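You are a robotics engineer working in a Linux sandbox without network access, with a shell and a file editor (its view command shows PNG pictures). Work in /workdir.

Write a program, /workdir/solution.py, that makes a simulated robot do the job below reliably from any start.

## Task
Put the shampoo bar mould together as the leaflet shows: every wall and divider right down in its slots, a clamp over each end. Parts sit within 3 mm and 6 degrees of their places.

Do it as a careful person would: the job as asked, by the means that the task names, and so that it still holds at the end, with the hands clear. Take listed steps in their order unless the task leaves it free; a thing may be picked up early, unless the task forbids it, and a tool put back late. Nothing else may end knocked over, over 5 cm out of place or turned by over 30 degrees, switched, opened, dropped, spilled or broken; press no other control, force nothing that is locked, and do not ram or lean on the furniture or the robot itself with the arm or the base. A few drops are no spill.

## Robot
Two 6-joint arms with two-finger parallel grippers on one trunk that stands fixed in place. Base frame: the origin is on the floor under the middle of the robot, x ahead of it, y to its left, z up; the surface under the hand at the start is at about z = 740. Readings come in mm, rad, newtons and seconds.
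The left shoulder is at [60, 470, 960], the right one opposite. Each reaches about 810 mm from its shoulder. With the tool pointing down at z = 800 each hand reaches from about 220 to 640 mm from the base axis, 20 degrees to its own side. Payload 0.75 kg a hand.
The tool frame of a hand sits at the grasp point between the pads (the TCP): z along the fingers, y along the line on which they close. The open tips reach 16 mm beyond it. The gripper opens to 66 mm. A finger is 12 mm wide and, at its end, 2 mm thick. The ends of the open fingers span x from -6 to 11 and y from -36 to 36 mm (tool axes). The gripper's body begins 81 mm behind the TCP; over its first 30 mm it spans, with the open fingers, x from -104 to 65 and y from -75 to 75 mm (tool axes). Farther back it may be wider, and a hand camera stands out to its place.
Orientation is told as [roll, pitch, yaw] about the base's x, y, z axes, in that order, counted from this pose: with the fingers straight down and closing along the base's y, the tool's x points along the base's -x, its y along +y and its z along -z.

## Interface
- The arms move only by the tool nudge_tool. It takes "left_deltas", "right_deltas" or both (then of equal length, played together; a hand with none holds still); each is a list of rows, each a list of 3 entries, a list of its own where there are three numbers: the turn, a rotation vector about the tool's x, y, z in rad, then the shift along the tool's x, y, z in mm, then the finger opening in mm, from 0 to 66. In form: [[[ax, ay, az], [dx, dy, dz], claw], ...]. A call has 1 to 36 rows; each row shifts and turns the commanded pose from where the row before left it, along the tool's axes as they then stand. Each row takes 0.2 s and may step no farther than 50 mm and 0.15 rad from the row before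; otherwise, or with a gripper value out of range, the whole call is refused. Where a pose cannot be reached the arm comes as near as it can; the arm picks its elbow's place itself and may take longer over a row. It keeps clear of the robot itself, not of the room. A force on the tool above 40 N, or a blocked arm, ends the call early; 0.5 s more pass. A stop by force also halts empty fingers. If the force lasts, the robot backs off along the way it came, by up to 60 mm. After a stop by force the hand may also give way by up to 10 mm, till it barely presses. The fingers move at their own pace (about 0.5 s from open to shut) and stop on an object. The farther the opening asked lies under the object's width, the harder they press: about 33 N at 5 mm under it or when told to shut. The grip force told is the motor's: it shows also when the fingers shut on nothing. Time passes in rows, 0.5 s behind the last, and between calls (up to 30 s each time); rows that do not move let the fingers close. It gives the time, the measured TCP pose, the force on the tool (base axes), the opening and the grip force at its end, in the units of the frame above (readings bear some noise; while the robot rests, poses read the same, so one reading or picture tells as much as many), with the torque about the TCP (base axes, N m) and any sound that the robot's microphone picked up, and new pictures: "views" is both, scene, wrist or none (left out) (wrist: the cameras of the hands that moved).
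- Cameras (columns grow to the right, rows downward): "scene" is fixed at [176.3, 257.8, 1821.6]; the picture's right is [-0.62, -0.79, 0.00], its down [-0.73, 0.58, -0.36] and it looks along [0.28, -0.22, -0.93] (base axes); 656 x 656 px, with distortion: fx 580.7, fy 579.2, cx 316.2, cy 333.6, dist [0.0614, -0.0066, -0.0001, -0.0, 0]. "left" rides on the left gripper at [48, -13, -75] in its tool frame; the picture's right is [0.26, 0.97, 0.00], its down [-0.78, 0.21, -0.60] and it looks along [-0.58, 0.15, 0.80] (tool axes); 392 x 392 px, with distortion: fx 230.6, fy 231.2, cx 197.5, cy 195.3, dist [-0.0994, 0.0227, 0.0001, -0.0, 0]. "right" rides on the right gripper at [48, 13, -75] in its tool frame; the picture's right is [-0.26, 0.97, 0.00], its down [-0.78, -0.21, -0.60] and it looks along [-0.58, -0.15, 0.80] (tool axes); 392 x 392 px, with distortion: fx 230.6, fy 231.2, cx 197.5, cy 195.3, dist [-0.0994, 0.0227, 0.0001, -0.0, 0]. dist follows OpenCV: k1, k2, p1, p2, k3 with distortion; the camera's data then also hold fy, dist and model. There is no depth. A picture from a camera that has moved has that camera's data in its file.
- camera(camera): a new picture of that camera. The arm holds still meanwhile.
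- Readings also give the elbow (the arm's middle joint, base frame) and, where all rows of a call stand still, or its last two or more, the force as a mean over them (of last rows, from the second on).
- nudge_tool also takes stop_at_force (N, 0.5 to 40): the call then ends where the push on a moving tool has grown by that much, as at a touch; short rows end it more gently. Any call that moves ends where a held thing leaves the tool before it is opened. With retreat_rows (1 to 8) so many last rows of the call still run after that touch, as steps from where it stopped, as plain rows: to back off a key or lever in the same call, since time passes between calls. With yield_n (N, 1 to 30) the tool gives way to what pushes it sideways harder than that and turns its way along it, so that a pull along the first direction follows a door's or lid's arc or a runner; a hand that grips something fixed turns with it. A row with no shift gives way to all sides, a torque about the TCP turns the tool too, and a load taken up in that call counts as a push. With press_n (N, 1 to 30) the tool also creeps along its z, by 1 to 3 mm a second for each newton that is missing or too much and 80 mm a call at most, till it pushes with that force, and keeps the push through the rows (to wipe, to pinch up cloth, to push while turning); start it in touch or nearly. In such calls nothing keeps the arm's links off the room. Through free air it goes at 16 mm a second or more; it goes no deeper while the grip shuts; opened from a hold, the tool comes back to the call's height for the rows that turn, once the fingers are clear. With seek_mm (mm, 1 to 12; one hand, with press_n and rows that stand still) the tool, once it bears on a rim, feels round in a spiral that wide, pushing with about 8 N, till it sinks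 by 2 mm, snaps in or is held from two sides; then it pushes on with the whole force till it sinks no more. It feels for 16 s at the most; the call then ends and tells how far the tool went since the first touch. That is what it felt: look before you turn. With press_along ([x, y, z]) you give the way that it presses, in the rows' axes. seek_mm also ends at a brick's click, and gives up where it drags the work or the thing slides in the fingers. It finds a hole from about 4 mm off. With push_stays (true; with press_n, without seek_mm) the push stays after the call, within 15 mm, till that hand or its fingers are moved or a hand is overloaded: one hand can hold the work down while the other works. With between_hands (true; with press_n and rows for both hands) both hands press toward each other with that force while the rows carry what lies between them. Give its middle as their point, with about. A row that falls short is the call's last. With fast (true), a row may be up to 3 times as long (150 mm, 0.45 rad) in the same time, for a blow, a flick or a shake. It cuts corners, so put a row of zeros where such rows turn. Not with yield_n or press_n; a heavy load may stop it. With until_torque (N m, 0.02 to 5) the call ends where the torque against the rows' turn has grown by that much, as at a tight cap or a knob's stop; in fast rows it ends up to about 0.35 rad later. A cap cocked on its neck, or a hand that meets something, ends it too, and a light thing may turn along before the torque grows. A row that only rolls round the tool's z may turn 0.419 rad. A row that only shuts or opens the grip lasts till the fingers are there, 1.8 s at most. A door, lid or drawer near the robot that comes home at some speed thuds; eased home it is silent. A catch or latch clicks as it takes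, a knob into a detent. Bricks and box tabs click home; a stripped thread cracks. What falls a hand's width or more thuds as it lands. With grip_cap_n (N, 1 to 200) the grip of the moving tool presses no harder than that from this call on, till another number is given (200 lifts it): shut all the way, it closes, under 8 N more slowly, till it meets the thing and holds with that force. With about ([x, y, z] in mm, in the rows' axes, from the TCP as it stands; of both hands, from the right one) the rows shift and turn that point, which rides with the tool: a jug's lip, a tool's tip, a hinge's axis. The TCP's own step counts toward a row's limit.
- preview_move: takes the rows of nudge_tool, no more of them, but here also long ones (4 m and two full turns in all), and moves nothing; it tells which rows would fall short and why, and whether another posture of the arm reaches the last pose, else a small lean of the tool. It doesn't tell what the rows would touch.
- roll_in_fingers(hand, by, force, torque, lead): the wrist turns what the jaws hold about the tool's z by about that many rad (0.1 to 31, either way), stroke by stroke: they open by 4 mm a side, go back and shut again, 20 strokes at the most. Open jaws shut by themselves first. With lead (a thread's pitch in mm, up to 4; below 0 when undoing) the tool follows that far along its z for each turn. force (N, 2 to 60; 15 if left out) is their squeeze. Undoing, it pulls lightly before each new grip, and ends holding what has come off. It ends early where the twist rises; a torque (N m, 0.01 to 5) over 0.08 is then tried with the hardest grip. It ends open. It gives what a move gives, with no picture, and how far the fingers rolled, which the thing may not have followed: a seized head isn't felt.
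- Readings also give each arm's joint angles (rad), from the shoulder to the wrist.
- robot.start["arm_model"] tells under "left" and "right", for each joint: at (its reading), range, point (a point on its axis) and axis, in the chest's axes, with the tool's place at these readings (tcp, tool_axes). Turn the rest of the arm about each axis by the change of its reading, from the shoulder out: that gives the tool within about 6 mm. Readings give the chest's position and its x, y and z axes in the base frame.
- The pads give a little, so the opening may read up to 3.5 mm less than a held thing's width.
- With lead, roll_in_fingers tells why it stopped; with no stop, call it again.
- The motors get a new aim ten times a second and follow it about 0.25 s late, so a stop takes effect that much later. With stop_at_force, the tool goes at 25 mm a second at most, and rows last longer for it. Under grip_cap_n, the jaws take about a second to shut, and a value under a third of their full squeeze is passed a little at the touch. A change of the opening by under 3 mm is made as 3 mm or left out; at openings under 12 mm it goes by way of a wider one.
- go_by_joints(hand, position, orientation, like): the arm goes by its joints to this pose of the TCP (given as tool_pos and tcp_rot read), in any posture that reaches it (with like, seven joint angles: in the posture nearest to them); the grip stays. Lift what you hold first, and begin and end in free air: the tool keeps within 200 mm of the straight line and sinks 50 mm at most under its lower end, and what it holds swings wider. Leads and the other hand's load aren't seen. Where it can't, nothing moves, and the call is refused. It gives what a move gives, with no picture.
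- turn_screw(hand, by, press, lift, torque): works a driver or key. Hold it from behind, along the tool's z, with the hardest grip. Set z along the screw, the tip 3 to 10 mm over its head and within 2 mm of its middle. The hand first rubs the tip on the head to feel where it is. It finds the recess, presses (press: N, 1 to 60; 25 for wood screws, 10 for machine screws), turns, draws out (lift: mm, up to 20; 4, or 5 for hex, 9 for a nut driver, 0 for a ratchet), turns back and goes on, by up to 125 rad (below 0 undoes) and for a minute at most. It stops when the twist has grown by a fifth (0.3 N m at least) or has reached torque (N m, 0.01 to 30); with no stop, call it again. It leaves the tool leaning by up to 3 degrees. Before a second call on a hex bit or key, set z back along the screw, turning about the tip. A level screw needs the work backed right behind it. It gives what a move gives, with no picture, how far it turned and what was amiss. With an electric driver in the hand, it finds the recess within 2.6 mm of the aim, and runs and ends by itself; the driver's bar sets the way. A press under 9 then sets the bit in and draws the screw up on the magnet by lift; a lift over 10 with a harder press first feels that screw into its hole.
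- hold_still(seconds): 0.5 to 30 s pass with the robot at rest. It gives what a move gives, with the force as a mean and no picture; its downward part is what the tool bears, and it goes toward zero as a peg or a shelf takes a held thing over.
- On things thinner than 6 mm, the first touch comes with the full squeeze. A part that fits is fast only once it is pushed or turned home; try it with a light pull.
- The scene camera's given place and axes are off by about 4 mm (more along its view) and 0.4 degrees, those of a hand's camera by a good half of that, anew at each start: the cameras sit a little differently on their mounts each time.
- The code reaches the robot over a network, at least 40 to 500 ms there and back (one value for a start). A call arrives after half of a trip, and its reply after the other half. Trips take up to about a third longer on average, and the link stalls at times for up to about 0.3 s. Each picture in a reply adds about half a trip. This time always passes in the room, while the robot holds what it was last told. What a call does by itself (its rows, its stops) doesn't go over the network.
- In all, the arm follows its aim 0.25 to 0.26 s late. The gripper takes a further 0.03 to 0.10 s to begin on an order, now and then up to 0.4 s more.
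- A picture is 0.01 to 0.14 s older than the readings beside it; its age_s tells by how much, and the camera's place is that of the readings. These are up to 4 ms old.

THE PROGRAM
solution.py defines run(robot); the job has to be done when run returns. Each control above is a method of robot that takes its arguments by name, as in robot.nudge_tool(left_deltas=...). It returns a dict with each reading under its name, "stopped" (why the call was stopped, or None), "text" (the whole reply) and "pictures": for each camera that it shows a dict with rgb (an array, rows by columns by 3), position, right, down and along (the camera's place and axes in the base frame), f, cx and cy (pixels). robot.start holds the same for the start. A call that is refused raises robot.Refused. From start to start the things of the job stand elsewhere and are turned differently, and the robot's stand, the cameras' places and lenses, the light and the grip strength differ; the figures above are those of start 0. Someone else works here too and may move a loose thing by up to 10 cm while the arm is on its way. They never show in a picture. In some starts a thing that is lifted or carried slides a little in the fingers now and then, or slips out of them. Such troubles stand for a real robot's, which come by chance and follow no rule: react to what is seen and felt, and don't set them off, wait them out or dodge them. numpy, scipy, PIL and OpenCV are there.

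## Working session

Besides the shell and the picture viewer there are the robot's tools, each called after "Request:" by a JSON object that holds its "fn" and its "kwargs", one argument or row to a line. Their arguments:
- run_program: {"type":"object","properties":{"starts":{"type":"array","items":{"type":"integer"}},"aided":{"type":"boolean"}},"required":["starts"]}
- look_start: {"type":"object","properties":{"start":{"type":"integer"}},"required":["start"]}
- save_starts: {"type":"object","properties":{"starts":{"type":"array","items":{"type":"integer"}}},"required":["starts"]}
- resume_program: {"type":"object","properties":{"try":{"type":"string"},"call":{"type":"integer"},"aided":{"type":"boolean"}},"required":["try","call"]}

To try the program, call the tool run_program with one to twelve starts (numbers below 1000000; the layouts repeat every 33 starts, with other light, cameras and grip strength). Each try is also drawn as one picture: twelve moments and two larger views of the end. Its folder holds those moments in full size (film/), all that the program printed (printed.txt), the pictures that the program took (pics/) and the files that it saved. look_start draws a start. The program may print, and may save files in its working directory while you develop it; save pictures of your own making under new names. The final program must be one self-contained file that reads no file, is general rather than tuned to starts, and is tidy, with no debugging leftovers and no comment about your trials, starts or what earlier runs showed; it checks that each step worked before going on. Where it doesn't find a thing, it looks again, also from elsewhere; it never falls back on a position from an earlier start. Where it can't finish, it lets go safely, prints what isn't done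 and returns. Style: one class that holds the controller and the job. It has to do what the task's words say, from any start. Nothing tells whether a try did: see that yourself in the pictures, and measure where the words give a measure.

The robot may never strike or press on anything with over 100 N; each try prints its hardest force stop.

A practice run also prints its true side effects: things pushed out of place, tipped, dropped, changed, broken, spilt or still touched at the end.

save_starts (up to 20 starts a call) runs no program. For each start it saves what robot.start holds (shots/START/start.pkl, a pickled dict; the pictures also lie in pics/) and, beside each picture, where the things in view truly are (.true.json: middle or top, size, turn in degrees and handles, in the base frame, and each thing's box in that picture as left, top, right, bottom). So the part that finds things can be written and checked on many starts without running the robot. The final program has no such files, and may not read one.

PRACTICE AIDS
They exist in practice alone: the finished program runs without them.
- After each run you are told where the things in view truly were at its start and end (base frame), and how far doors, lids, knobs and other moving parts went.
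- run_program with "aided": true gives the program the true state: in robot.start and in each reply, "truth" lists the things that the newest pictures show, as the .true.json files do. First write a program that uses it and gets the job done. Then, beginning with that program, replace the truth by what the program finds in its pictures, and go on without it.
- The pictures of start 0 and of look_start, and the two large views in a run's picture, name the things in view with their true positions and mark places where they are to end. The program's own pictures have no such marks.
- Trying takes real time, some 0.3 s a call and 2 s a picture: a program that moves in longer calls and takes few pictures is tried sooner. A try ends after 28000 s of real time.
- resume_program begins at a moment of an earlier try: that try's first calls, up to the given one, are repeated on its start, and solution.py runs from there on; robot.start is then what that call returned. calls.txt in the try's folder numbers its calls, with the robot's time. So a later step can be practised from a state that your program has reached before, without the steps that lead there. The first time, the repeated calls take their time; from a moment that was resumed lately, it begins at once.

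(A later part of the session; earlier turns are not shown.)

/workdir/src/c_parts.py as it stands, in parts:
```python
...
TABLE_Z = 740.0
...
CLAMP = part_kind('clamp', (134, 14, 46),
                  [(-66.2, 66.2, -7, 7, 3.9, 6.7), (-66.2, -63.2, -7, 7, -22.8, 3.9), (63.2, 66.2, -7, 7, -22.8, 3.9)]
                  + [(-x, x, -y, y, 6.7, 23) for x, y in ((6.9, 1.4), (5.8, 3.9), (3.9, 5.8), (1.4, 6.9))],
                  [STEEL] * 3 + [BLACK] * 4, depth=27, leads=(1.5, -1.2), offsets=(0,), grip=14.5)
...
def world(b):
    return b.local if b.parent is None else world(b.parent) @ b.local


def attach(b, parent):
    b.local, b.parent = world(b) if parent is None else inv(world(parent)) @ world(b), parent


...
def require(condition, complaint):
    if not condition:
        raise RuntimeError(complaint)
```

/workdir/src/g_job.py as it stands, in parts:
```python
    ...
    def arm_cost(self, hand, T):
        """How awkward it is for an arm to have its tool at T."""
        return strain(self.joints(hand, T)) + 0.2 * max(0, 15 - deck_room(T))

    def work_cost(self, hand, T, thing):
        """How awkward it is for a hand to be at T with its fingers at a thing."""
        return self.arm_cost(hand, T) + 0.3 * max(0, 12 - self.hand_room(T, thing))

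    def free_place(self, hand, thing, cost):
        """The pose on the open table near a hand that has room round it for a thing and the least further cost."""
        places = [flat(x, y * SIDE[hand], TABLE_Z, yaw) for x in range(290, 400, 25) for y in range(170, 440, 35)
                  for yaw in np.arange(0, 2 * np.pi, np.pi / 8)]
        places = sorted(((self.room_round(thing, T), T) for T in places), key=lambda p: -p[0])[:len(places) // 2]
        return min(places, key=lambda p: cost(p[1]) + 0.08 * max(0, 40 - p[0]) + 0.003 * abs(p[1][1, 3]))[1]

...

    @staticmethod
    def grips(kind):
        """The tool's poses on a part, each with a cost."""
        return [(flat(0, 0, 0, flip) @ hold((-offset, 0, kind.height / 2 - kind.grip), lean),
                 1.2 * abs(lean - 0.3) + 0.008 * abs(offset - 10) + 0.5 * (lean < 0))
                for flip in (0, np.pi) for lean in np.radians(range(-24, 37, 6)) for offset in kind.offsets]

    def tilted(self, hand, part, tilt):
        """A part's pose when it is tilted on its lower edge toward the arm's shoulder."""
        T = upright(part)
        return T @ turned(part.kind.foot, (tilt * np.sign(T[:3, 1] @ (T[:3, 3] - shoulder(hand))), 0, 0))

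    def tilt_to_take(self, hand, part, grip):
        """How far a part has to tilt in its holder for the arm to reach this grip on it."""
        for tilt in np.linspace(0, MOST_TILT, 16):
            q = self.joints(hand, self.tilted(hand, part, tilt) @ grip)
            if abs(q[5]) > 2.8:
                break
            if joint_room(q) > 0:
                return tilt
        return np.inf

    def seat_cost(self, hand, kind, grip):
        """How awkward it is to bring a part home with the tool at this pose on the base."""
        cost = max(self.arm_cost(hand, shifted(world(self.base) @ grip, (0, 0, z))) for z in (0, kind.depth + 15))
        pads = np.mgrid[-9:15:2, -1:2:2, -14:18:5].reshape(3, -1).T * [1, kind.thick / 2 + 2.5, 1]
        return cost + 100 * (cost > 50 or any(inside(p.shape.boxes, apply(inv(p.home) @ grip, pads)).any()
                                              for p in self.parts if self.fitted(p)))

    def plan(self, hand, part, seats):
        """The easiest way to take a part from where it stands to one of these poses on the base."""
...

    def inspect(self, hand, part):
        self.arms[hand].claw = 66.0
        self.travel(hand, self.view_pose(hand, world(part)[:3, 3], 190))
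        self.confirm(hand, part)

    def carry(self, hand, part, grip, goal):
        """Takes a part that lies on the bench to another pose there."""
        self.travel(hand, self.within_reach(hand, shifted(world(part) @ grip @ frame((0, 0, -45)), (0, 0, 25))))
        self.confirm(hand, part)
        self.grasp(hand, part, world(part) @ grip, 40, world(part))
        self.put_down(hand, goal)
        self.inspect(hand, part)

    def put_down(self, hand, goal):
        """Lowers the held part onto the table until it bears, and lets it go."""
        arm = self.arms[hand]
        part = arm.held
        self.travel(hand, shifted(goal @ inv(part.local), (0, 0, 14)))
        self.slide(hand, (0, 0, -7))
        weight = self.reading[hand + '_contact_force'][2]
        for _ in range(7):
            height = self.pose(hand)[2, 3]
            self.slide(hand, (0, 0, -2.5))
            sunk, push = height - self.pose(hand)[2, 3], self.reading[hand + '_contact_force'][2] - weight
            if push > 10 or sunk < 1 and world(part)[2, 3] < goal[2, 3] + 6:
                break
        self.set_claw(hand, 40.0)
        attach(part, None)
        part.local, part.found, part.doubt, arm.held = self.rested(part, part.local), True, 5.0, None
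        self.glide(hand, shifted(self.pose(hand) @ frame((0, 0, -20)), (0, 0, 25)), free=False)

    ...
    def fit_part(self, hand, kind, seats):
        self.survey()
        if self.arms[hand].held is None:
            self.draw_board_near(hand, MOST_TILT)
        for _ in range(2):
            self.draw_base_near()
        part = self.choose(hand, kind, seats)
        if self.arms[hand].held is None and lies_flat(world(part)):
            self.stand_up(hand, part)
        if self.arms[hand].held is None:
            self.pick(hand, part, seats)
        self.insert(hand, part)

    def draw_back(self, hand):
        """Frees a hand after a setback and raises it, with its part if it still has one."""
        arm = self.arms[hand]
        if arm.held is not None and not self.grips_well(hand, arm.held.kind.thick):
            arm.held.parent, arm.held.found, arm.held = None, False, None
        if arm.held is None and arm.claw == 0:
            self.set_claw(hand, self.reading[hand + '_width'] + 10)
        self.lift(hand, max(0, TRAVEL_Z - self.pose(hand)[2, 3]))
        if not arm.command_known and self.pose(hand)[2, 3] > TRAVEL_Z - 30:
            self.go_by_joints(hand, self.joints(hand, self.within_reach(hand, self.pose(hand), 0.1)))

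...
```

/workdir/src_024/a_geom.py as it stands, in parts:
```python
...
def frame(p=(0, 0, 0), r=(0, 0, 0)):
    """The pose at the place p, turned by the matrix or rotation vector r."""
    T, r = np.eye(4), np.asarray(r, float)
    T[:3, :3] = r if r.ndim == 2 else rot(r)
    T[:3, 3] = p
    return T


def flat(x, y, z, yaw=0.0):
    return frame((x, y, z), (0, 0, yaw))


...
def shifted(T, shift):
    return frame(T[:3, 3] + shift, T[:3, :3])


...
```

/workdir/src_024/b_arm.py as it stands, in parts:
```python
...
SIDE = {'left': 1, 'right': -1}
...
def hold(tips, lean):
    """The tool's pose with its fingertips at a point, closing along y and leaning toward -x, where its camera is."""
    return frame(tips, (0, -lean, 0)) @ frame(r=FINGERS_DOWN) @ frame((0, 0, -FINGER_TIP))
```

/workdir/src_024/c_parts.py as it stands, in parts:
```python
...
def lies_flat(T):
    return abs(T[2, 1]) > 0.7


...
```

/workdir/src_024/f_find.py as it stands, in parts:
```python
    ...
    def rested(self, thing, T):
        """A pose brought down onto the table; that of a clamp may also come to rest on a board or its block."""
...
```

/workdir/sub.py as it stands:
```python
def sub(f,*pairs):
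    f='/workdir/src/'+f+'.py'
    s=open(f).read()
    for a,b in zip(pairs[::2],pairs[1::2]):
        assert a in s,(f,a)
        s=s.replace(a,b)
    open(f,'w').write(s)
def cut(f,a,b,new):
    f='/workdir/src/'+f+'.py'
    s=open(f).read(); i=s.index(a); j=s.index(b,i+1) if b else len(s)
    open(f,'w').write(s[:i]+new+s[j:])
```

```bash
cd /workdir && cat src/e_motion.py src/z_dev.py; cat sub.py build.py; diff src_024/f_find.py src/f_find.py | head -150
```

```text
# ---------------------------------------------------------------- the controller and the job

class MouldBuilder:
    """Steers both arms and puts the mould together."""

    def __init__(self, robot):
        self.robot = robot
        self.reading = robot.start
        self.arms = {hand: self.new_arm(hand) for hand in HANDS}
        self.base = loose(BASE, name='base', hand=None)
        self.boards = {hand: loose(PARTS_BOARD, name='parts board', hand=hand, drawn=np.zeros(3)) for hand in HANDS}
        self.parts = [loose(CLAMP.shape, name=CLAMP.name, hand=hand, kind=CLAMP) for hand in HANDS]
        for hand in HANDS:
            for kind, x, y in HOLDERS[hand]:
                home = flat(x, y, 9 + kind.height / 2)
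                self.parts.append(body(kind.shape, home, self.boards[hand], name=kind.name, hand=hand, kind=kind, home=home))

    def new_arm(self, hand):
        self.reading = {**self.reading, **self.robot.camera(camera=hand)}
        read, picture = self.read_pose(hand), self.reading['pictures'][hand]
        tool = body(gripper(66), read)
        camera = body(None, true_mount(picture, inv(read) @ camera_pose(picture), hand), tool)
        return NS(tool=tool, camera=camera, held=None, plan=None, claw=66.0, command=read, command_known=False,
                  lag=np.r_[np.zeros(6), JOINT_PLAY], lag_doubt=np.diag(np.r_[np.full(6, 8e-3), 0.2 * JOINT_PLAY] ** 2),
                  shift=np.zeros(3), turn=np.eye(3), sightings=[])

    # ------------------------------------------------------------ moving

    def read_pose(self, hand):
        R = Rotation.from_euler('xyz', self.reading[hand + '_tcp_rot']).as_matrix() @ FINGERS_DOWN
        return frame(self.reading[hand + '_tool_pos'], R)

    def pose(self, hand):
        """Where the tool truly is: its reading, put right by what the pictures have shown."""
        arm, T = self.arms[hand], self.read_pose(hand)
        return frame(T[:3, 3] + arm.shift, arm.turn @ T[:3, :3])

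    def joints(self, hand, T):
        """The joint readings at which the tool is truly at T."""
        arm = self.arms[hand]
        return inverse(hand, frame(T[:3, 3] - arm.shift, arm.turn.T @ T[:3, :3]))

    def send(self, hand, commands):
        """Plays commanded poses, and tells whether all of them were played."""
        arm, rows = self.arms[hand], []
        for T in commands:
            start, d = arm.command, untwist(inv(arm.command) @ T)
            count = int(max(np.linalg.norm(d[:3]) / 45, np.linalg.norm(d[3:]) / 0.14)) + 1
            for k in range(1, count + 1):
                goal = start @ twist(d * k / count)
                step = untwist(inv(arm.command) @ goal)
                rows.append([step[3:].tolist(), step[:3].tolist(), float(arm.claw)])
                arm.command = goal
        done = True
        while rows and done:
            self.reading, rows = self.robot.nudge_tool(**{hand + '_deltas': rows[:36]}), rows[36:]
            done = not self.reading['stopped'] and 'out of reach' not in self.reading['text']
        if not done:
            arm.command, arm.command_known = self.read_pose(hand), False
        arm.tool.local = self.pose(hand)
        return done

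    def follow(self, hand, path, free=True):
        """Leads the joints through a path of readings. Each is commanded ahead by its sag and by its play."""
        arm = self.arms[hand]
        start = reached = inverse(hand, self.read_pose(hand))
        aim, way, run, commands = inverse(hand, arm.command), np.zeros(6), np.zeros(6), []
        for q in path:
            moves = (np.abs(q - reached) > 7e-4) | ((q - reached) * way > 0)
            run = np.where(moves & ((q - reached) * way <= 0), 0, run) + moves * np.abs(q - reached)
            way = np.where(moves, np.sign(q - reached), way)
            sag = arm.lag[:6] + usual_sag(q)
            taut = np.where(moves, reached + sag + 0.8 * way * arm.lag[6:], aim)
            if ((taut - aim) * way).max() > 8e-3 and np.abs(q - reached).max() < 0.04:
                commands.append(np.where((taut - aim) * way > 0, taut, aim))
            reached, aim = np.where(moves, q, reached), np.where(moves, q + sag + way * arm.lag[6:], aim)
            commands.append(aim)
        done = self.send(hand, [forward(hand, np.clip(c, *COMMAND_RANGE)) for c in commands])
        if done and free:
            self.learn_lag(hand, start, way * (run > 3e-3))
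        return done

    def learn_lag(self, hand, start, way):
        """One Kalman step on the sag and the play of the joints that have just slid in free air."""
        arm, q = self.arms[hand], inverse(hand, self.read_pose(hand))
        lag, moved = inverse(hand, arm.command) - q - usual_sag(q), way != 0
        arm.lag_doubt += np.diag(np.repeat([1, 0.01], 6)) * (3e-4 + 0.006 * np.linalg.norm(q - start)) ** 2
        scatter = np.linalg.pinv(joint_rates(hand, q) / np.repeat([0.35, 2.3e-3], 3)[:, None])
        noise = (scatter @ scatter.T + 7e-4 ** 2 * np.eye(6))[np.ix_(moved, moved)]
        H = np.hstack([np.eye(6), np.diag(way)])[moved]
        gain = arm.lag_doubt @ H.T @ np.linalg.inv(H @ arm.lag_doubt @ H.T + noise)
        arm.lag += gain @ np.clip(lag[moved] - H @ arm.lag, -0.025, 0.025)
        arm.lag_doubt -= gain @ H @ arm.lag_doubt
        arm.lag[6:] = np.clip(arm.lag[6:], 0.4 * JOINT_PLAY, 2 * JOINT_PLAY)

    def line(self, hand, start, goals, step):
        """The joints along straight lines through true poses, about step mm apart."""
        path = []
        for goal in goals:
            d = untwist(inv(start) @ goal)
            count = int(max(np.linalg.norm(d[:3]), 200 * np.linalg.norm(d[3:])) / step) + 1
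            path += [self.joints(hand, self.within_reach(hand, blend(start, goal, k / count))) for k in range(1, count + 1)]
            start = goal
        return path

    def glide(self, hand, *goals, step=8.0, free=True):
        return self.follow(hand, self.line(hand, self.pose(hand), goals, step), free)

    def slide(self, hand, *shifts, step=3.0):
        """Shifts the command without turning it, which the arm follows best."""
        commands = [self.arms[hand].command]
        for shift in shifts:
            count = int(np.linalg.norm(shift) / step) + 1
            commands += [shifted(commands[-1], np.asarray(shift) * k / count) for k in range(1, count + 1)]
        return self.send(hand, commands[1:])

    def settle(self, hand, goal, heading=(0, 0, -1), points=((0, 0, 0),), within=0.6, tries=4):
        """Brings the given points of the tool over their goals, with the play taken up for a move along heading."""
        q = self.joints(hand, goal)
        run_up = 6e-3 * np.sign(self.joints(hand, shifted(goal, heading)) - q)
        for k in range(tries):
            self.follow(hand, self.line(hand, self.pose(hand), [goal], 8)[:-1] + [q - run_up, q - run_up / 2, q])
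            miss = apply(self.pose(hand), points) - apply(goal, points)
            if np.linalg.norm(miss * [1, 1, 0.4], axis=1).max() < within * (1 + 0.2 * k):
                break

    def within_reach(self, hand, T, room=0.0):
        """The pose drawn toward the shoulder as far as the arm needs."""
        toward = (shoulder(hand) - wrist_of(T)) * [1, 1, 0]
        for _ in range(150):
            q = self.joints(hand, T)
            if q[1] + room < JOINT_RANGE[1, 1] and q[2] - room > JOINT_RANGE[0, 2]:
                break
            T = shifted(T, toward / np.linalg.norm(toward))
        return T

    def travel(self, hand, goal):
        """Goes up, across above everything, and down to a pose."""
        arm = self.arms[hand]
        if arm.sightings:
            T, shift, turn = min(reversed(arm.sightings), key=lambda s: pose_distance(s[0], goal))
            swing = rot((0, 0, bearing(hand, goal) - bearing(hand, T)))
            arm.shift, arm.turn = swing @ shift, swing @ turn @ swing.T
        start = self.pose(hand)
        up, over = [self.within_reach(hand, shifted(T, (0, 0, max(0, TRAVEL_Z - T[2, 3])))) for T in (start, goal)]
        turn = wrap(np.arctan2(*over[1::-1, 1]) - np.arctan2(*up[1::-1, 1]))
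        ways = [self.swing(hand, up, over, angle) for angle in (turn, turn - 2 * np.pi * np.sign(turn))]
        ways = [way for way in ways if min(map(joint_room, way)) > -0.02 and np.abs(np.diff(way, axis=0)).max() < 0.5]
        ends = self.joints(hand, up), self.joints(hand, over)
        across = ways[0] if ways else list(np.linspace(*ends, int(np.abs(ends[1] - ends[0]).max() / 0.08) + 2))
        done = self.follow(hand, self.line(hand, start, [up], 20) + across)
        if done and not arm.command_known:
            self.go_by_joints(hand, across[-1])
        require(done and self.glide(hand, goal, step=15), f'the {hand} arm was stopped on its way')

    def swing(self, hand, start, goal, angle):
        """The joints for a straight move of the wrist while the hand turns by an angle about the vertical."""
        rest = rotvec(start[:3, :3].T @ rot((0, 0, -angle)) @ goal[:3, :3])
        span = max(np.linalg.norm(wrist_of(goal) - wrist_of(start)) / 28, abs(angle) / 0.11, np.linalg.norm(rest) / 0.08)
        path = []
        for share in (1 - np.cos(np.linspace(0, np.pi, int(1.3 * span) + 2))) / 2:
            R = rot((0, 0, share * angle)) @ start[:3, :3] @ rot(share * rest)
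            wrist = wrist_of(start) * (1 - share) + wrist_of(goal) * share
            path.append(self.joints(hand, frame(wrist + HAND * R[:, 2], R)))
        return path

    def go_by_joints(self, hand, q):
        """Moves by an absolute command, after which the commanded pose is known."""
        arm, T = self.arms[hand], forward(hand, q)
        angles = Rotation.from_matrix(T[:3, :3] @ FINGERS_DOWN).as_euler('xyz')
        try:
            self.reading = self.robot.go_by_joints(hand=hand, position=T[:3, 3].tolist(), orientation=angles.tolist(),
                                                   like=np.insert(q, 2, 0).tolist())
        except self.robot.Refused:
            return
        arm.command_known = not self.reading['stopped']
        arm.command = T if arm.command_known else self.read_pose(hand)
        arm.tool.local = self.pose(hand)

    def set_claw(self, hand, opening):
        arm = self.arms[hand]
        arm.claw = opening
        self.send(hand, [arm.command] * 2)
        return self.reading[hand + '_width']

    def lift(self, hand, height, step=8.0):
        return self.glide(hand, shifted(self.pose(hand), (0, 0, height)), step=step, free=False)

    def park(self, hand):
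        """Takes a hand out of the way of the other one and of the scene camera."""
        arm = self.arms[hand]
        x, y, z = (130, 170, 970) if arm.held is None else (270, 300, 960)
        goal = flat(x, y * SIDE[hand], z) @ flat(0, 0, 0, -SIDE[hand] * (1.3 if arm.held is None else 0.7)) @ frame(r=FINGERS_DOWN)
        if pose_distance(goal, self.pose(hand)) > 40:
            self.travel(hand, goal)


# ======== dev only
import time, pickle, traceback, builtins
LOG = [None]
def print(*a, **k): builtins.print(*a, file=LOG[0], flush=True, **k)
np.set_printoptions(precision=1, suppress=True, linewidth=200)
def F(v, n=1): return '[' + ' '.join('%.*f' % (n, x) for x in np.ravel(v)) + ']'
NAMES = {id(SIDE_WALL): 'side', id(END_WALL): 'end', id(LONG_DIVIDER): 'long', id(SHORT_DIVIDER): 'short', id(CLAMP): 'clamp'}
def name_of(b):
    return NAMES[id(b.kind)] if hasattr(b, 'kind') else 'base' if b.shape is BASE else 'board' if b.shape is PARTS_BOARD else 'tool'
def draw(view, bodies, text='', sc=1.5):
    im = cv2.resize(view.picture['rgb'][..., ::-1], None, fx=sc, fy=sc, interpolation=cv2.INTER_CUBIC)
    e = visible_edges(view, bodies)
    if len(e.X) > 2:
        o, s = match_edges(view, e, 3)
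        for u, h in zip((e.uv + .5) * sc - .5, ((np.abs(o) < 1.3) & (s > .15)).any(1)):
            im[int(round(u[1])), int(round(u[0]))] = (0, 255, 0) if h else (0, 0, 255)
    cv2.putText(im, text, (4, 14), 0, 0.45, (0, 255, 255), 1)
    return im

TRUE_NAMES = dict(side='mould side', end='mould end', long='long divider', short='short divider', clamp='mould clamp')
import io
def shared():
    d = dict(BASE=BASE, PARTS_BOARD=PARTS_BOARD)
    for n in ('SIDE_WALL', 'END_WALL', 'LONG_DIVIDER', 'SHORT_DIVIDER', 'CLAMP'):
        d[n] = globals()[n]; d[n + '.shape'] = globals()[n].shape
    return d
def dumps(x):
    ids = {id(v): n for n, v in shared().items()}
    f = io.BytesIO(); p = pickle.Pickler(f); p.persistent_id = lambda o: ids.get(id(o))
    p.dump(x); return f.getvalue()
def loads(b):
    p = pickle.Unpickler(io.BytesIO(b)); p.persistent_load = lambda n: shared()[n]
    return p.load()

class Dev(MouldBuilder):
    shot = 0
    taken = {}
    truths = []
    def send(self, hand, commands):
        ok = super().send(hand, commands)
        if not ok: print('  !! stop', hand, F(self.pose(hand)[:3, 3], 0), 't', self.reading['time_s'], str(self.reading['stopped']).split('(the read')[0][-50:], [l[-75:] for l in self.reading['text'].split('\n') if 'reach' in l])
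        if 'thud' in self.reading['text']: print('  !! thud', self.reading['time_s'])
        return ok
    def picture(self, name):
        view = super().picture(name)
        self.taken[name] = view.picture
        self.truths = self.truths + list(self.reading.get('truth') or [])
        return view
    def true_miss(self, focus):
        """estimated minus true place of the focus, relative to what it is measured against, in the focus's axes"""
        def find(b, names):
            c = [t for t in self.truths if t['name'] == names]
            return min(c, key=lambda t: np.linalg.norm(np.array(t['centre']) - world(b)[:3, 3]), default=None)
        if not hasattr(focus, 'kind'):
            t = find(focus, 'mould base' if focus is self.base else 'parts board')
            return '' if t is None else 'abs ' + F(world(focus)[:2, 3] - t['centre'][:2]) + ' yaw %.0f true %.0f' % (np.degrees(yaw_of(world(focus))), t['yaw'])
        t = find(focus, TRUE_NAMES[name_of(focus)])
        if t is None: return ''
        d = world(focus)[:3, 3] - t['centre']
        if any(focus.parent is x for x in self.tools()) or focus.parent is self.base:
            tb = find(self.base, 'mould base')
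            if tb is not None:
                return 'rel ' + F(world(focus)[:3, :3].T @ (d - (world(self.base)[:3, 3] + (0, 0, 12) - tb['centre'])))
        return 'abs ' + F(d) + ' dyaw %.0f tilt %.0f' % (np.degrees(wrap(yaw_of(world(focus)) - np.radians(t['yaw']), np.pi)), t.get('tilt', 0))
    def snapshot(self, *args):
        self.shot += 1
        return dumps(({n: v for n, v in self.__dict__.items() if n not in ('robot', 'taken', 'reading', 'truths')}, *args))
    def save(self, state, taken):
        if type(self.robot).__name__ != 'Fake':
            pickle.dump((state, {n: v for n, v in self.reading.items() if n != 'pictures'}, {n: {**p, 'rgb': cv2.imencode('.png', p['rgb'])[1]} for n, p in taken.items()}, self.truths), open('look_%03d.pkl' % self.shot, 'wb'))
    def look(self, hands, *things):
        t = time.process_time()
        before = {h: self.pose(h) for h in hands}
        state = self.snapshot(hands, things)
        self.taken, self.truths, self.views = {}, [], []
        for b in self.bodies(): b.seen = b.hits = 0
        result = super().look(hands, *things)
        self.save(state, self.taken)
        print('    L%d%s %s %.2f %s' % (self.shot, '' if result else ' FAIL', name_of(things[0]), result, self.true_miss(things[0])), '#',
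              ' '.join('%s%s %d/%d' % ('*' * (b is things[0]), name_of(b), b.hits, b.seen) for b in self.bodies() if b.seen), '%.1fs' % (time.process_time() - t),
              *['%s jump %s %s q %s' % (h, F((self.pose(h) - before[h])[:3, 3]), F(np.degrees(rotvec(self.pose(h)[:3, :3] @ before[h][:3, :3].T))), F(inverse(h, self.read_pose(h)), 2)) for h in hands])
        return result
    def candidates(self, view, thing):
        name = [n for n, p in self.taken.items() if p is view.picture] or ['scene']
        self.save(self.snapshot(name, [thing]), {name[0]: view.picture})
        found = super().candidates(view, thing)
        before = thing.local
        if found: thing.local = found[0][1]
        print('    C%d %s %s %s %s' % (self.shot, name[0], name_of(thing), F([f[0] for f in found[:1] + [g for g in found if pose_distance(g[1], found[0][1]) > 25][:1]], 2), self.true_miss(thing)), 'lying' * int(lies_flat(thing.local)))
        thing.local = before
        return found
    def note(self, tag, hand, part, plan):
        d = self.misses(part, plan.seat)[::-int(plan.near_end)] * [plan.near_end, 1, 1]
        print('  %-8s near %s far %s F %s' % (tag, F(d[0]), F(d[1]), F(self.reading[hand + '_contact_force'], 0)), '# slip', F(untwist(plan.grip @ part.local) * [1, 1, 1, 57, 57, 57]))
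    def enter(self, hand, part, plan, dither):
        n = self.shot
        ok = super().enter(hand, part, plan, dither)
        self.note('%s%d %s' % ('in' if ok else '!! NOT IN', self.shot - n - 1, name_of(part)), hand, part, plan)
        return ok
    def lower(self, hand, part, plan):
        t = self.reading['time_s']
        super().lower(hand, part, plan)
        self.note('down %.0fs' % (self.reading['time_s'] - t), hand, part, plan)
    def sits_well(self, part, seat):
        ok = super().sits_well(part, seat)
        if self.shot != getattr(self, 'sat', 0): print('  sits' if ok else '  !! sits not', F(self.misses(part, seat)))
        self.sat = self.shot
        return ok
    def pick(self, hand, part, seats):
        print('== pick', hand, name_of(part), F(world(part)[:3, 3], 0), 't', self.reading['time_s'])
        super().pick(hand, part, seats)
        plan = self.arms[hand].plan
        print('  plan cost %.2f tilt %.0f lean %.0f tips %s w %.1f # q %s' % (plan.cost, np.degrees(plan.tilt), np.degrees(np.arcsin(plan.grip[2, 0])), F(apply(plan.grip, (0, 0, 16)), 0), self.reading[hand + '_width'], F(self.joints(hand, world(self.base) @ plan.seat @ plan.grip), 2)))
    def pull(self, hand, thing, grip, width, route):
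        print('== pull', hand, name_of(thing), F(world(thing)[:2, 3]), '%.0f' % np.degrees(yaw_of(world(thing))), '->', F(route[-1][:2, 3]), '%.0f' % np.degrees(yaw_of(route[-1])), 'room', F([self.room_round(thing, T) for T in route], 0))
        super().pull(hand, thing, grip, width, route)
        print('   now', F(world(thing)[:2, 3]), '%.0f' % np.degrees(yaw_of(world(thing))))
    def stand_up(self, hand, clamp):
        print('== stand up', hand)
        super().stand_up(hand, clamp)
    def persist(self, step, *a):
        def logged(*a):
            try:
                return step(*a)
            except Exception as e:
                print('  !! SETBACK', str(e), 't', self.reading['time_s'], 'L', self.shot, *['%s w %.1f z %.0f' % (h[0], self.reading[h + '_width'], self.pose(h)[2, 3]) for h in HANDS])
                if not isinstance(e, RuntimeError): print(traceback.format_exc())
                raise
        return super().persist(logged, *a)

def run(robot):
    LOG[0] = open('log.txt', 'w')
    m = Dev(robot)
    m.build()
    print('== end t', m.reading['time_s'], 'fitted', sum(map(m.fitted, m.parts)))
def sub(f,*pairs):
    f='/workdir/src/'+f+'.py'
    s=open(f).read()
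    for a,b in zip(pairs[::2],pairs[1::2]):
        assert a in s,(f,a)
        s=s.replace(a,b)
    open(f,'w').write(s)
def cut(f,a,b,new):
    f='/workdir/src/'+f+'.py'
    s=open(f).read(); i=s.index(a); j=s.index(b,i+1) if b else len(s)
    open(f,'w').write(s[:i]+new+s[j:])
import sys,glob
files=sorted(glob.glob('/workdir/src/[a-y]_*.py'))
s=''.join(open(f).read() for f in files)
open('/workdir/core.py','w').write(s+open('/workdir/src/z_dev.py').read())
open('/workdir/solution.py','w').write(s if 'final' in sys.argv else s+open('/workdir/src/z_dev.py').read())
29,30c29,30
<     def clarity(self, thing):
<         """The share of a thing's edges that the last fit has found."""
---
>     def clarity(self, thing, caution=5):
>         """The share of a thing's edges that the last fit has found; it is less if only few were in view."""
32c32
<         return sum(b.hits for b in group) / (sum(b.seen for b in group) + 5)
---
>         return sum(b.hits for b in group) / (sum(b.seen for b in group) + caution)
118,131d117
<     def rested(self, thing, T):
<         """A pose brought down onto the table; that of a clamp may also come to rest on a board or its block."""
<         if thing.shape is not CLAMP.shape:
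<             return flat(T[0, 3], T[1, 3], TABLE_Z, yaw_of(T))
<         lying, s = lies_flat(T), np.linspace(-65, 65, 27)
<         T = flat(T[0, 3], T[1, 3], 0, yaw_of(T)) @ frame(r=(np.sign(T[2, 1]) * np.pi / 2 * lying, 0, 0))
<         sky = T[:3, 3] + (0, 0, 1e5)
<         rays = apply(T, np.outer(s, (1, 0, 0))) - sky
<         ground = np.maximum(sky[2] + cast(sky, rays, [b for b in self.boards.values() if b.found])[0] * rays[:, 2], TABLE_Z)
<         pitches = np.linspace(-0.25, 0.25, 51)
<         heights = (ground + (7 if lying else np.where(np.abs(s) > 62, 23, -4)) + np.outer(pitches, s)).max(1)
<         k = np.argmin(heights + np.abs(pitches))
<         return frame((T[0, 3], T[1, 3], heights[k]), rot(pitches[k] * np.cross((0, 0, 1), T[:3, 0])) @ T[:3, :3])
< 
136,168c122,125
<         return (400 if thing.shape is PARTS_BOARD else 240), 720, *sorted(SIDE[thing.hand] * np.array([60, 580]))
< 
<     def clamp_odds(self, view, clamp, knobs):
<         """How likely a clamp's knob is at each of these places, by its looks and by the way to the clamp's block."""
<         board = self.boards[clamp.hand]
<         way = np.linalg.norm((knobs - apply(world(board), (0, BLOCK_AT, 0)))[:, :2], axis=1) * board.found
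<         return knob_likeness(view, knobs) * np.interp(way, (130, 260), (1, 0.4))
< 
<     def guesses(self, view, thing):
<         """Rough poses in which a view may show the base, a board or a clamp."""
<         group, guesses = self.group(thing), []
<         if thing.shape is not CLAMP.shape:
<             yaws = WORK_YAW + np.arange(-1.57, 1.57, 0.09) if thing is self.base else np.arange(-2.2, -0.93, 0.07)
<             places = raster(self.zone(thing), 9, TABLE_Z)
<             places = places[in_sight(unmasked(view), places)]
<             if len(places):
<                 scores, poses = search(view, group, [flat(0, 0, 0, yaw) for yaw in yaws], places, 9)
<                 guesses = [shifted(poses[k], places[k]) for k in distinct(scores, places, 25, 4)]
<             return guesses
<         for roll, z, turn in ((0, 45, np.pi), (np.pi / 2, 10, 2 * np.pi)):
<             poses = [flat(0, 0, 0, yaw) @ frame(r=(roll, 0, 0)) @ frame(-KNOB) for yaw in np.arange(0, turn, 0.07)]
<             if view.camera.parent is None:
<                 places = raster(self.zone(thing), 3, TABLE_Z + z)
<                 odds = self.clamp_odds(view, thing, places)
<             else:
<                 places = raster(self.zone(thing), 5, TABLE_Z + z)
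<                 places = places[in_sight(view, places) & (pixel_size(view, places) < 1.4)]
<                 odds = search(view, group, poses, places, 5)[0] if len(places) else np.zeros(1)
<             for spot in distinct(odds, places, 10, 8):
<                 close = places[spot] + raster((-4, 5, -4, 5), 2, 0)
<                 scores, best = search(view, group, poses, close, 4)
<                 guesses.append(shifted(best[scores.argmax()], close[scores.argmax()]))
<         return guesses
---
>         if thing.shape is PARTS_BOARD:
>             return 400, 720, *sorted(SIDE[thing.hand] * np.array([60, 580]))
>         x, y, _ = world(thing)[:3, 3] if thing.local[2, 3] else apply(world(self.boards[thing.hand]), (0, -140, 0))
>         return x - 180, x + 180, y - 180, y + 180
171,188c128,137
<         """The poses in which a view may show a loose thing, with their merits, the best first."""
<         group, clamp, before, found = self.group(thing), thing.shape is CLAMP.shape, thing.local, []
<         view = NS(**{**vars(view), 'mask': view.mask.copy()})
<         for b in self.bodies() if clamp else ():
<             points = apply(world(b), HOLDER_FIELD if b.shape is PARTS_BOARD else b.shape.points)
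<             points = points[in_sight(unmasked(view), points)]
<             if len(points):
<                 cv2.fillPoly(view.mask, [cv2.convexHull(pixels(view, points).round().astype(np.int32))], 1)
<         for T in self.guesses(view, thing):
<             eye, rest = world(view.camera)[:3, 3], self.rested(thing, T)
<             thing.local = shifted(rest, (rest[2, 3] - T[2, 3]) * (T[:3, 3] - eye) / (T[2, 3] - eye[2]) * [1, 1, 0])
<             spread = (3, 0.04) if clamp else (8, 0.06)
<             fit([view], group, [(thing, level_freedom(thing, *spread, 0.6))], (round(spread[0] * 2 / pixel_size(view, T[:3, 3])), 4, 3))
<             merit = sum(b.hits for b in group) / (sum(b.seen for b in group) + 20)
<             if clamp and view.camera.parent is None:
<                 merit *= self.clamp_odds(view, thing, apply(thing.local, [KNOB]))[0] ** 0.25
<             found.append((merit, self.rested(thing, thing.local)))
<         thing.local = before
---
>         """The poses in which a view may show the base or a board, with their merits, the best first."""
>         yaws = WORK_YAW + np.arange(-1.57, 1.57, 0.09) if thing is self.base else np.arange(-2.2, -0.93, 0.07)
>         group, places, found = self.group(thing), raster(self.zone(thing), 9, TABLE_Z), []
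>         places = places[in_sight(unmasked(view), places)]
>         if len(places):
>             scores, poses = search(view, group, [flat(0, 0, 0, yaw) for yaw in yaws], places, 9)
>             for k in distinct(scores, places, 25, 4):
>                 thing.local = shifted(poses[k], places[k])
>                 fit([view], group, [(thing, level_freedom(thing, 8, 0.06, 0.6))], (round(16 / pixel_size(view, places[k])), 4, 3))
>                 found.append((self.clarity(thing, 20), on_table(thing.local)))
190a140,172
>     def clamp_candidates(self, views, clamp, target):
>         """The poses in which two views may show a clamp near the target, with their merits, the best first."""
>         x, y, _ = target
>         places, found = np.vstack([raster((x - 140, x + 140, y - 140, y + 140), 3, TABLE_Z + z) for z in range(7, 115, 4)]), []
>         near = [b for b in self.bodies() if np.linalg.norm(world(b)[:3, 3] - target) < 300]
>         odds = np.prod([knob_likeness(view, places) for view in views], 0)
>         for other in near:
>             odds *= other.shape is not CLAMP.shape or np.linalg.norm(places - apply(world(other), KNOB), axis=1) > 20
>         for knob in places[distinct(odds * (odds > 0.4 * odds.max()), places, 18, 5)]:
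>             for clamp.local in clamp_poses(views, knob, 5):
>                 fit(views, near + [clamp], [(clamp, np.diag([3, 3, 3, 0.2, 0.1, 0.1]))], (9, 5, 3), 12)
>                 found.append((self.clarity(clamp, 30), clamp.local))
>             if max(merit for merit, _ in found) > 0.78:
>                 break
>         return sorted(found, key=lambda f: -f[0])
> 
>     def close_look(self, thing, target):
>         """Goes to look for a thing at a target, from two sides if it is a clamp, and gives its candidates."""
>         hand = min((hand for hand in HANDS if self.arms[hand].held is None), key=lambda hand: np.linalg.norm(shoulder(hand) - target))
>         marks = [b for b in (self.base, *self.boards.values()) if b.found]
>         self.park(OTHER[hand])
>         self.arms[hand].claw = 66.0
>         if thing.shape is not CLAMP.shape:
>             self.travel(hand, self.view_pose(hand, target, 330))
>             return self.candidates(self.picture(hand), thing)
>         middle, views = self.view_pose(hand, target, 230), []
>         for aside in (-35, 35):
>             self.travel(hand, self.within_reach(hand, middle @ frame((0, aside, 0))))
>             self.look([hand], min(marks, key=lambda b: np.linalg.norm(world(b)[:3, 3] - target)))
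>             views.append(self.picture(hand))
>             views[-1].camera = body(None, world(views[-1].camera))
>         return self.clamp_candidates(views, thing, target)
> 
193,200c175,181
<         clamp, found, visited = thing.shape is CLAMP.shape, self.candidates(scene, thing), []
<         hand = next(hand for hand in (thing.hand or 'left', *HANDS) if self.arms[hand].held is None)
<         board = self.boards[thing.hand or hand]
<         middle = apply(world(board), (0, -140, 0)) if clamp and board.found else raster(self.zone(thing), 20, TABLE_Z).mean(0)
<         targets = [T[:3, 3] for _, T in found[:3]] + sorted(middle + raster((-100, 101, -100, 101), 100, 0),
<                                                             key=lambda place: np.linalg.norm(place - middle))
<         if clamp:
<             found = []
---
>         before, places, visited = thing.local, raster(self.zone(thing), 3, TABLE_Z + 25), []
>         middle, found = places.mean(0), [] if thing.shape is CLAMP.shape else self.candidates(scene, thing)
>         targets = [T[:3, 3] for _, T in found[:3]]
>         if thing.shape is CLAMP.shape:
>             odds = knob_likeness(scene, places) * np.exp(-0.5 * (np.linalg.norm(places - middle, axis=1) / 110) ** 2)
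>             targets = list(places[distinct(odds, places, 60, 2)])
>         targets += sorted(middle + raster((-100, 101, -100, 101), 100, 0), key=lambda place: np.linalg.norm(place - middle))
201a183
>             thing.local = before
205,209c187
<             self.arms[hand].claw = 66.0
<             self.travel(hand, self.view_pose(hand, targets[0], 220 if clamp else 330))
```

```bash
cd /workdir && cat > p9.py <<'EOF'
from sub import *
cut('g_job','    def stand_up(','    def inspect(','''    @staticmethod
    def knob_grips(T):
        """The tool's poses on the knob of a clamp that lies at T, with level jaws, from across the knob to nearly along it."""
        top = flat(0, 0, 0, np.arctan2(-T[2, 0], T[2, 1]))
        return [top @ frame((0, 6 * np.sin(lean) - 4, 9.7 + 6 * np.cos(lean)), [(0, -side, 0), (0, 0, 1), (-side, 0, 0)])
                @ hold((0, 0, 0), side * lean) for side in (1, -1) for lean in (0, 0.3, 0.65, 0.87, 1.2)]

    def stand_up(self, hand, clamp):
        """Takes a clamp by its knob and stands it on the open table, or first lays it there if the hand has no room to lean."""
        def cost(T, grip):
            return self.work_cost(hand, T @ grip, clamp) + 2 * self.fingers_blocked(T @ grip, clamp)

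        standing, models = frame(-CLAMP.foot), [flat(340, 300 * SIDE[hand], TABLE_Z, yaw) for yaw in np.arange(16) * np.pi / 8]
        self.inspect(hand, clamp)
        for _ in range(2):
            T = world(clamp)
            grips = self.knob_grips(T)
            costs = [cost(T, grip) + min(self.arm_cost(hand, P @ standing @ grip) + 0.3 * max(0, 12 - table_room(P @ standing @ grip))
                                         for P in models) for grip in grips]
            if min(costs) < 4:
                grip = grips[np.argmin(costs)]
                return self.carry(hand, clamp, grip, self.free_place(hand, clamp, lambda P: cost(P @ standing, grip)) @ standing)
            grip, lying = min(grips, key=lambda grip: cost(T, grip)), frame((0, 0, 7), (np.sign(T[2, 1]) * np.pi / 2, 0, 0))
            require(cost(T, grip) < 8, 'the clamp is out of reach')
            leaning = self.knob_grips(lying)[3]
            self.carry(hand, clamp, grip, self.free_place(hand, clamp, lambda P: cost(P @ lying, grip) + cost(P @ lying, leaning)) @ lying)

''')
sub('g_job','''        part.local, part.found, part.doubt, arm.held = self.rested(part, part.local), True, 5.0, None
''','''        part.local, part.found, part.doubt, arm.held = shifted(goal, (part.local - goal)[:3, 3] * [1, 1, 0]), True, 5.0, None
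''','''        if self.arms[hand].held is None and lies_flat(world(part)):
''','''        if self.arms[hand].held is None and kind is CLAMP and (world(part)[2, 2] < 0.9 or self.plan(hand, part, seats).cost > 50):
''','''            arm.held.parent, arm.held.found, arm.held = None, False, None
''','''            attach(arm.held, None)
            arm.held.found, arm.held = False, None
''')
EOF
grep -n "lies_flat" -r src_024 | head
```

```text
src_024/g_job.py:249:        require(not lies_flat(world(clamp)), 'the clamp does not stand')
src_024/g_job.py:414:        if self.arms[hand].held is None and lies_flat(world(part)):
src_024/z_dev.py:90:        print('    C%d %s %s %s %s' % (self.shot, name[0], name_of(thing), F([f[0] for f in found[:1] + [g for g in found if pose_distance(g[1], found[0][1]) > 25][:1]], 2), self.true_miss(thing)), 'lying' * int(lies_flat(thing.local)))
src_024/f_find.py:122:        lying, s = lies_flat(T), np.linspace(-65, 65, 27)
src_024/c_parts.py:153:def lies_flat(T):
```

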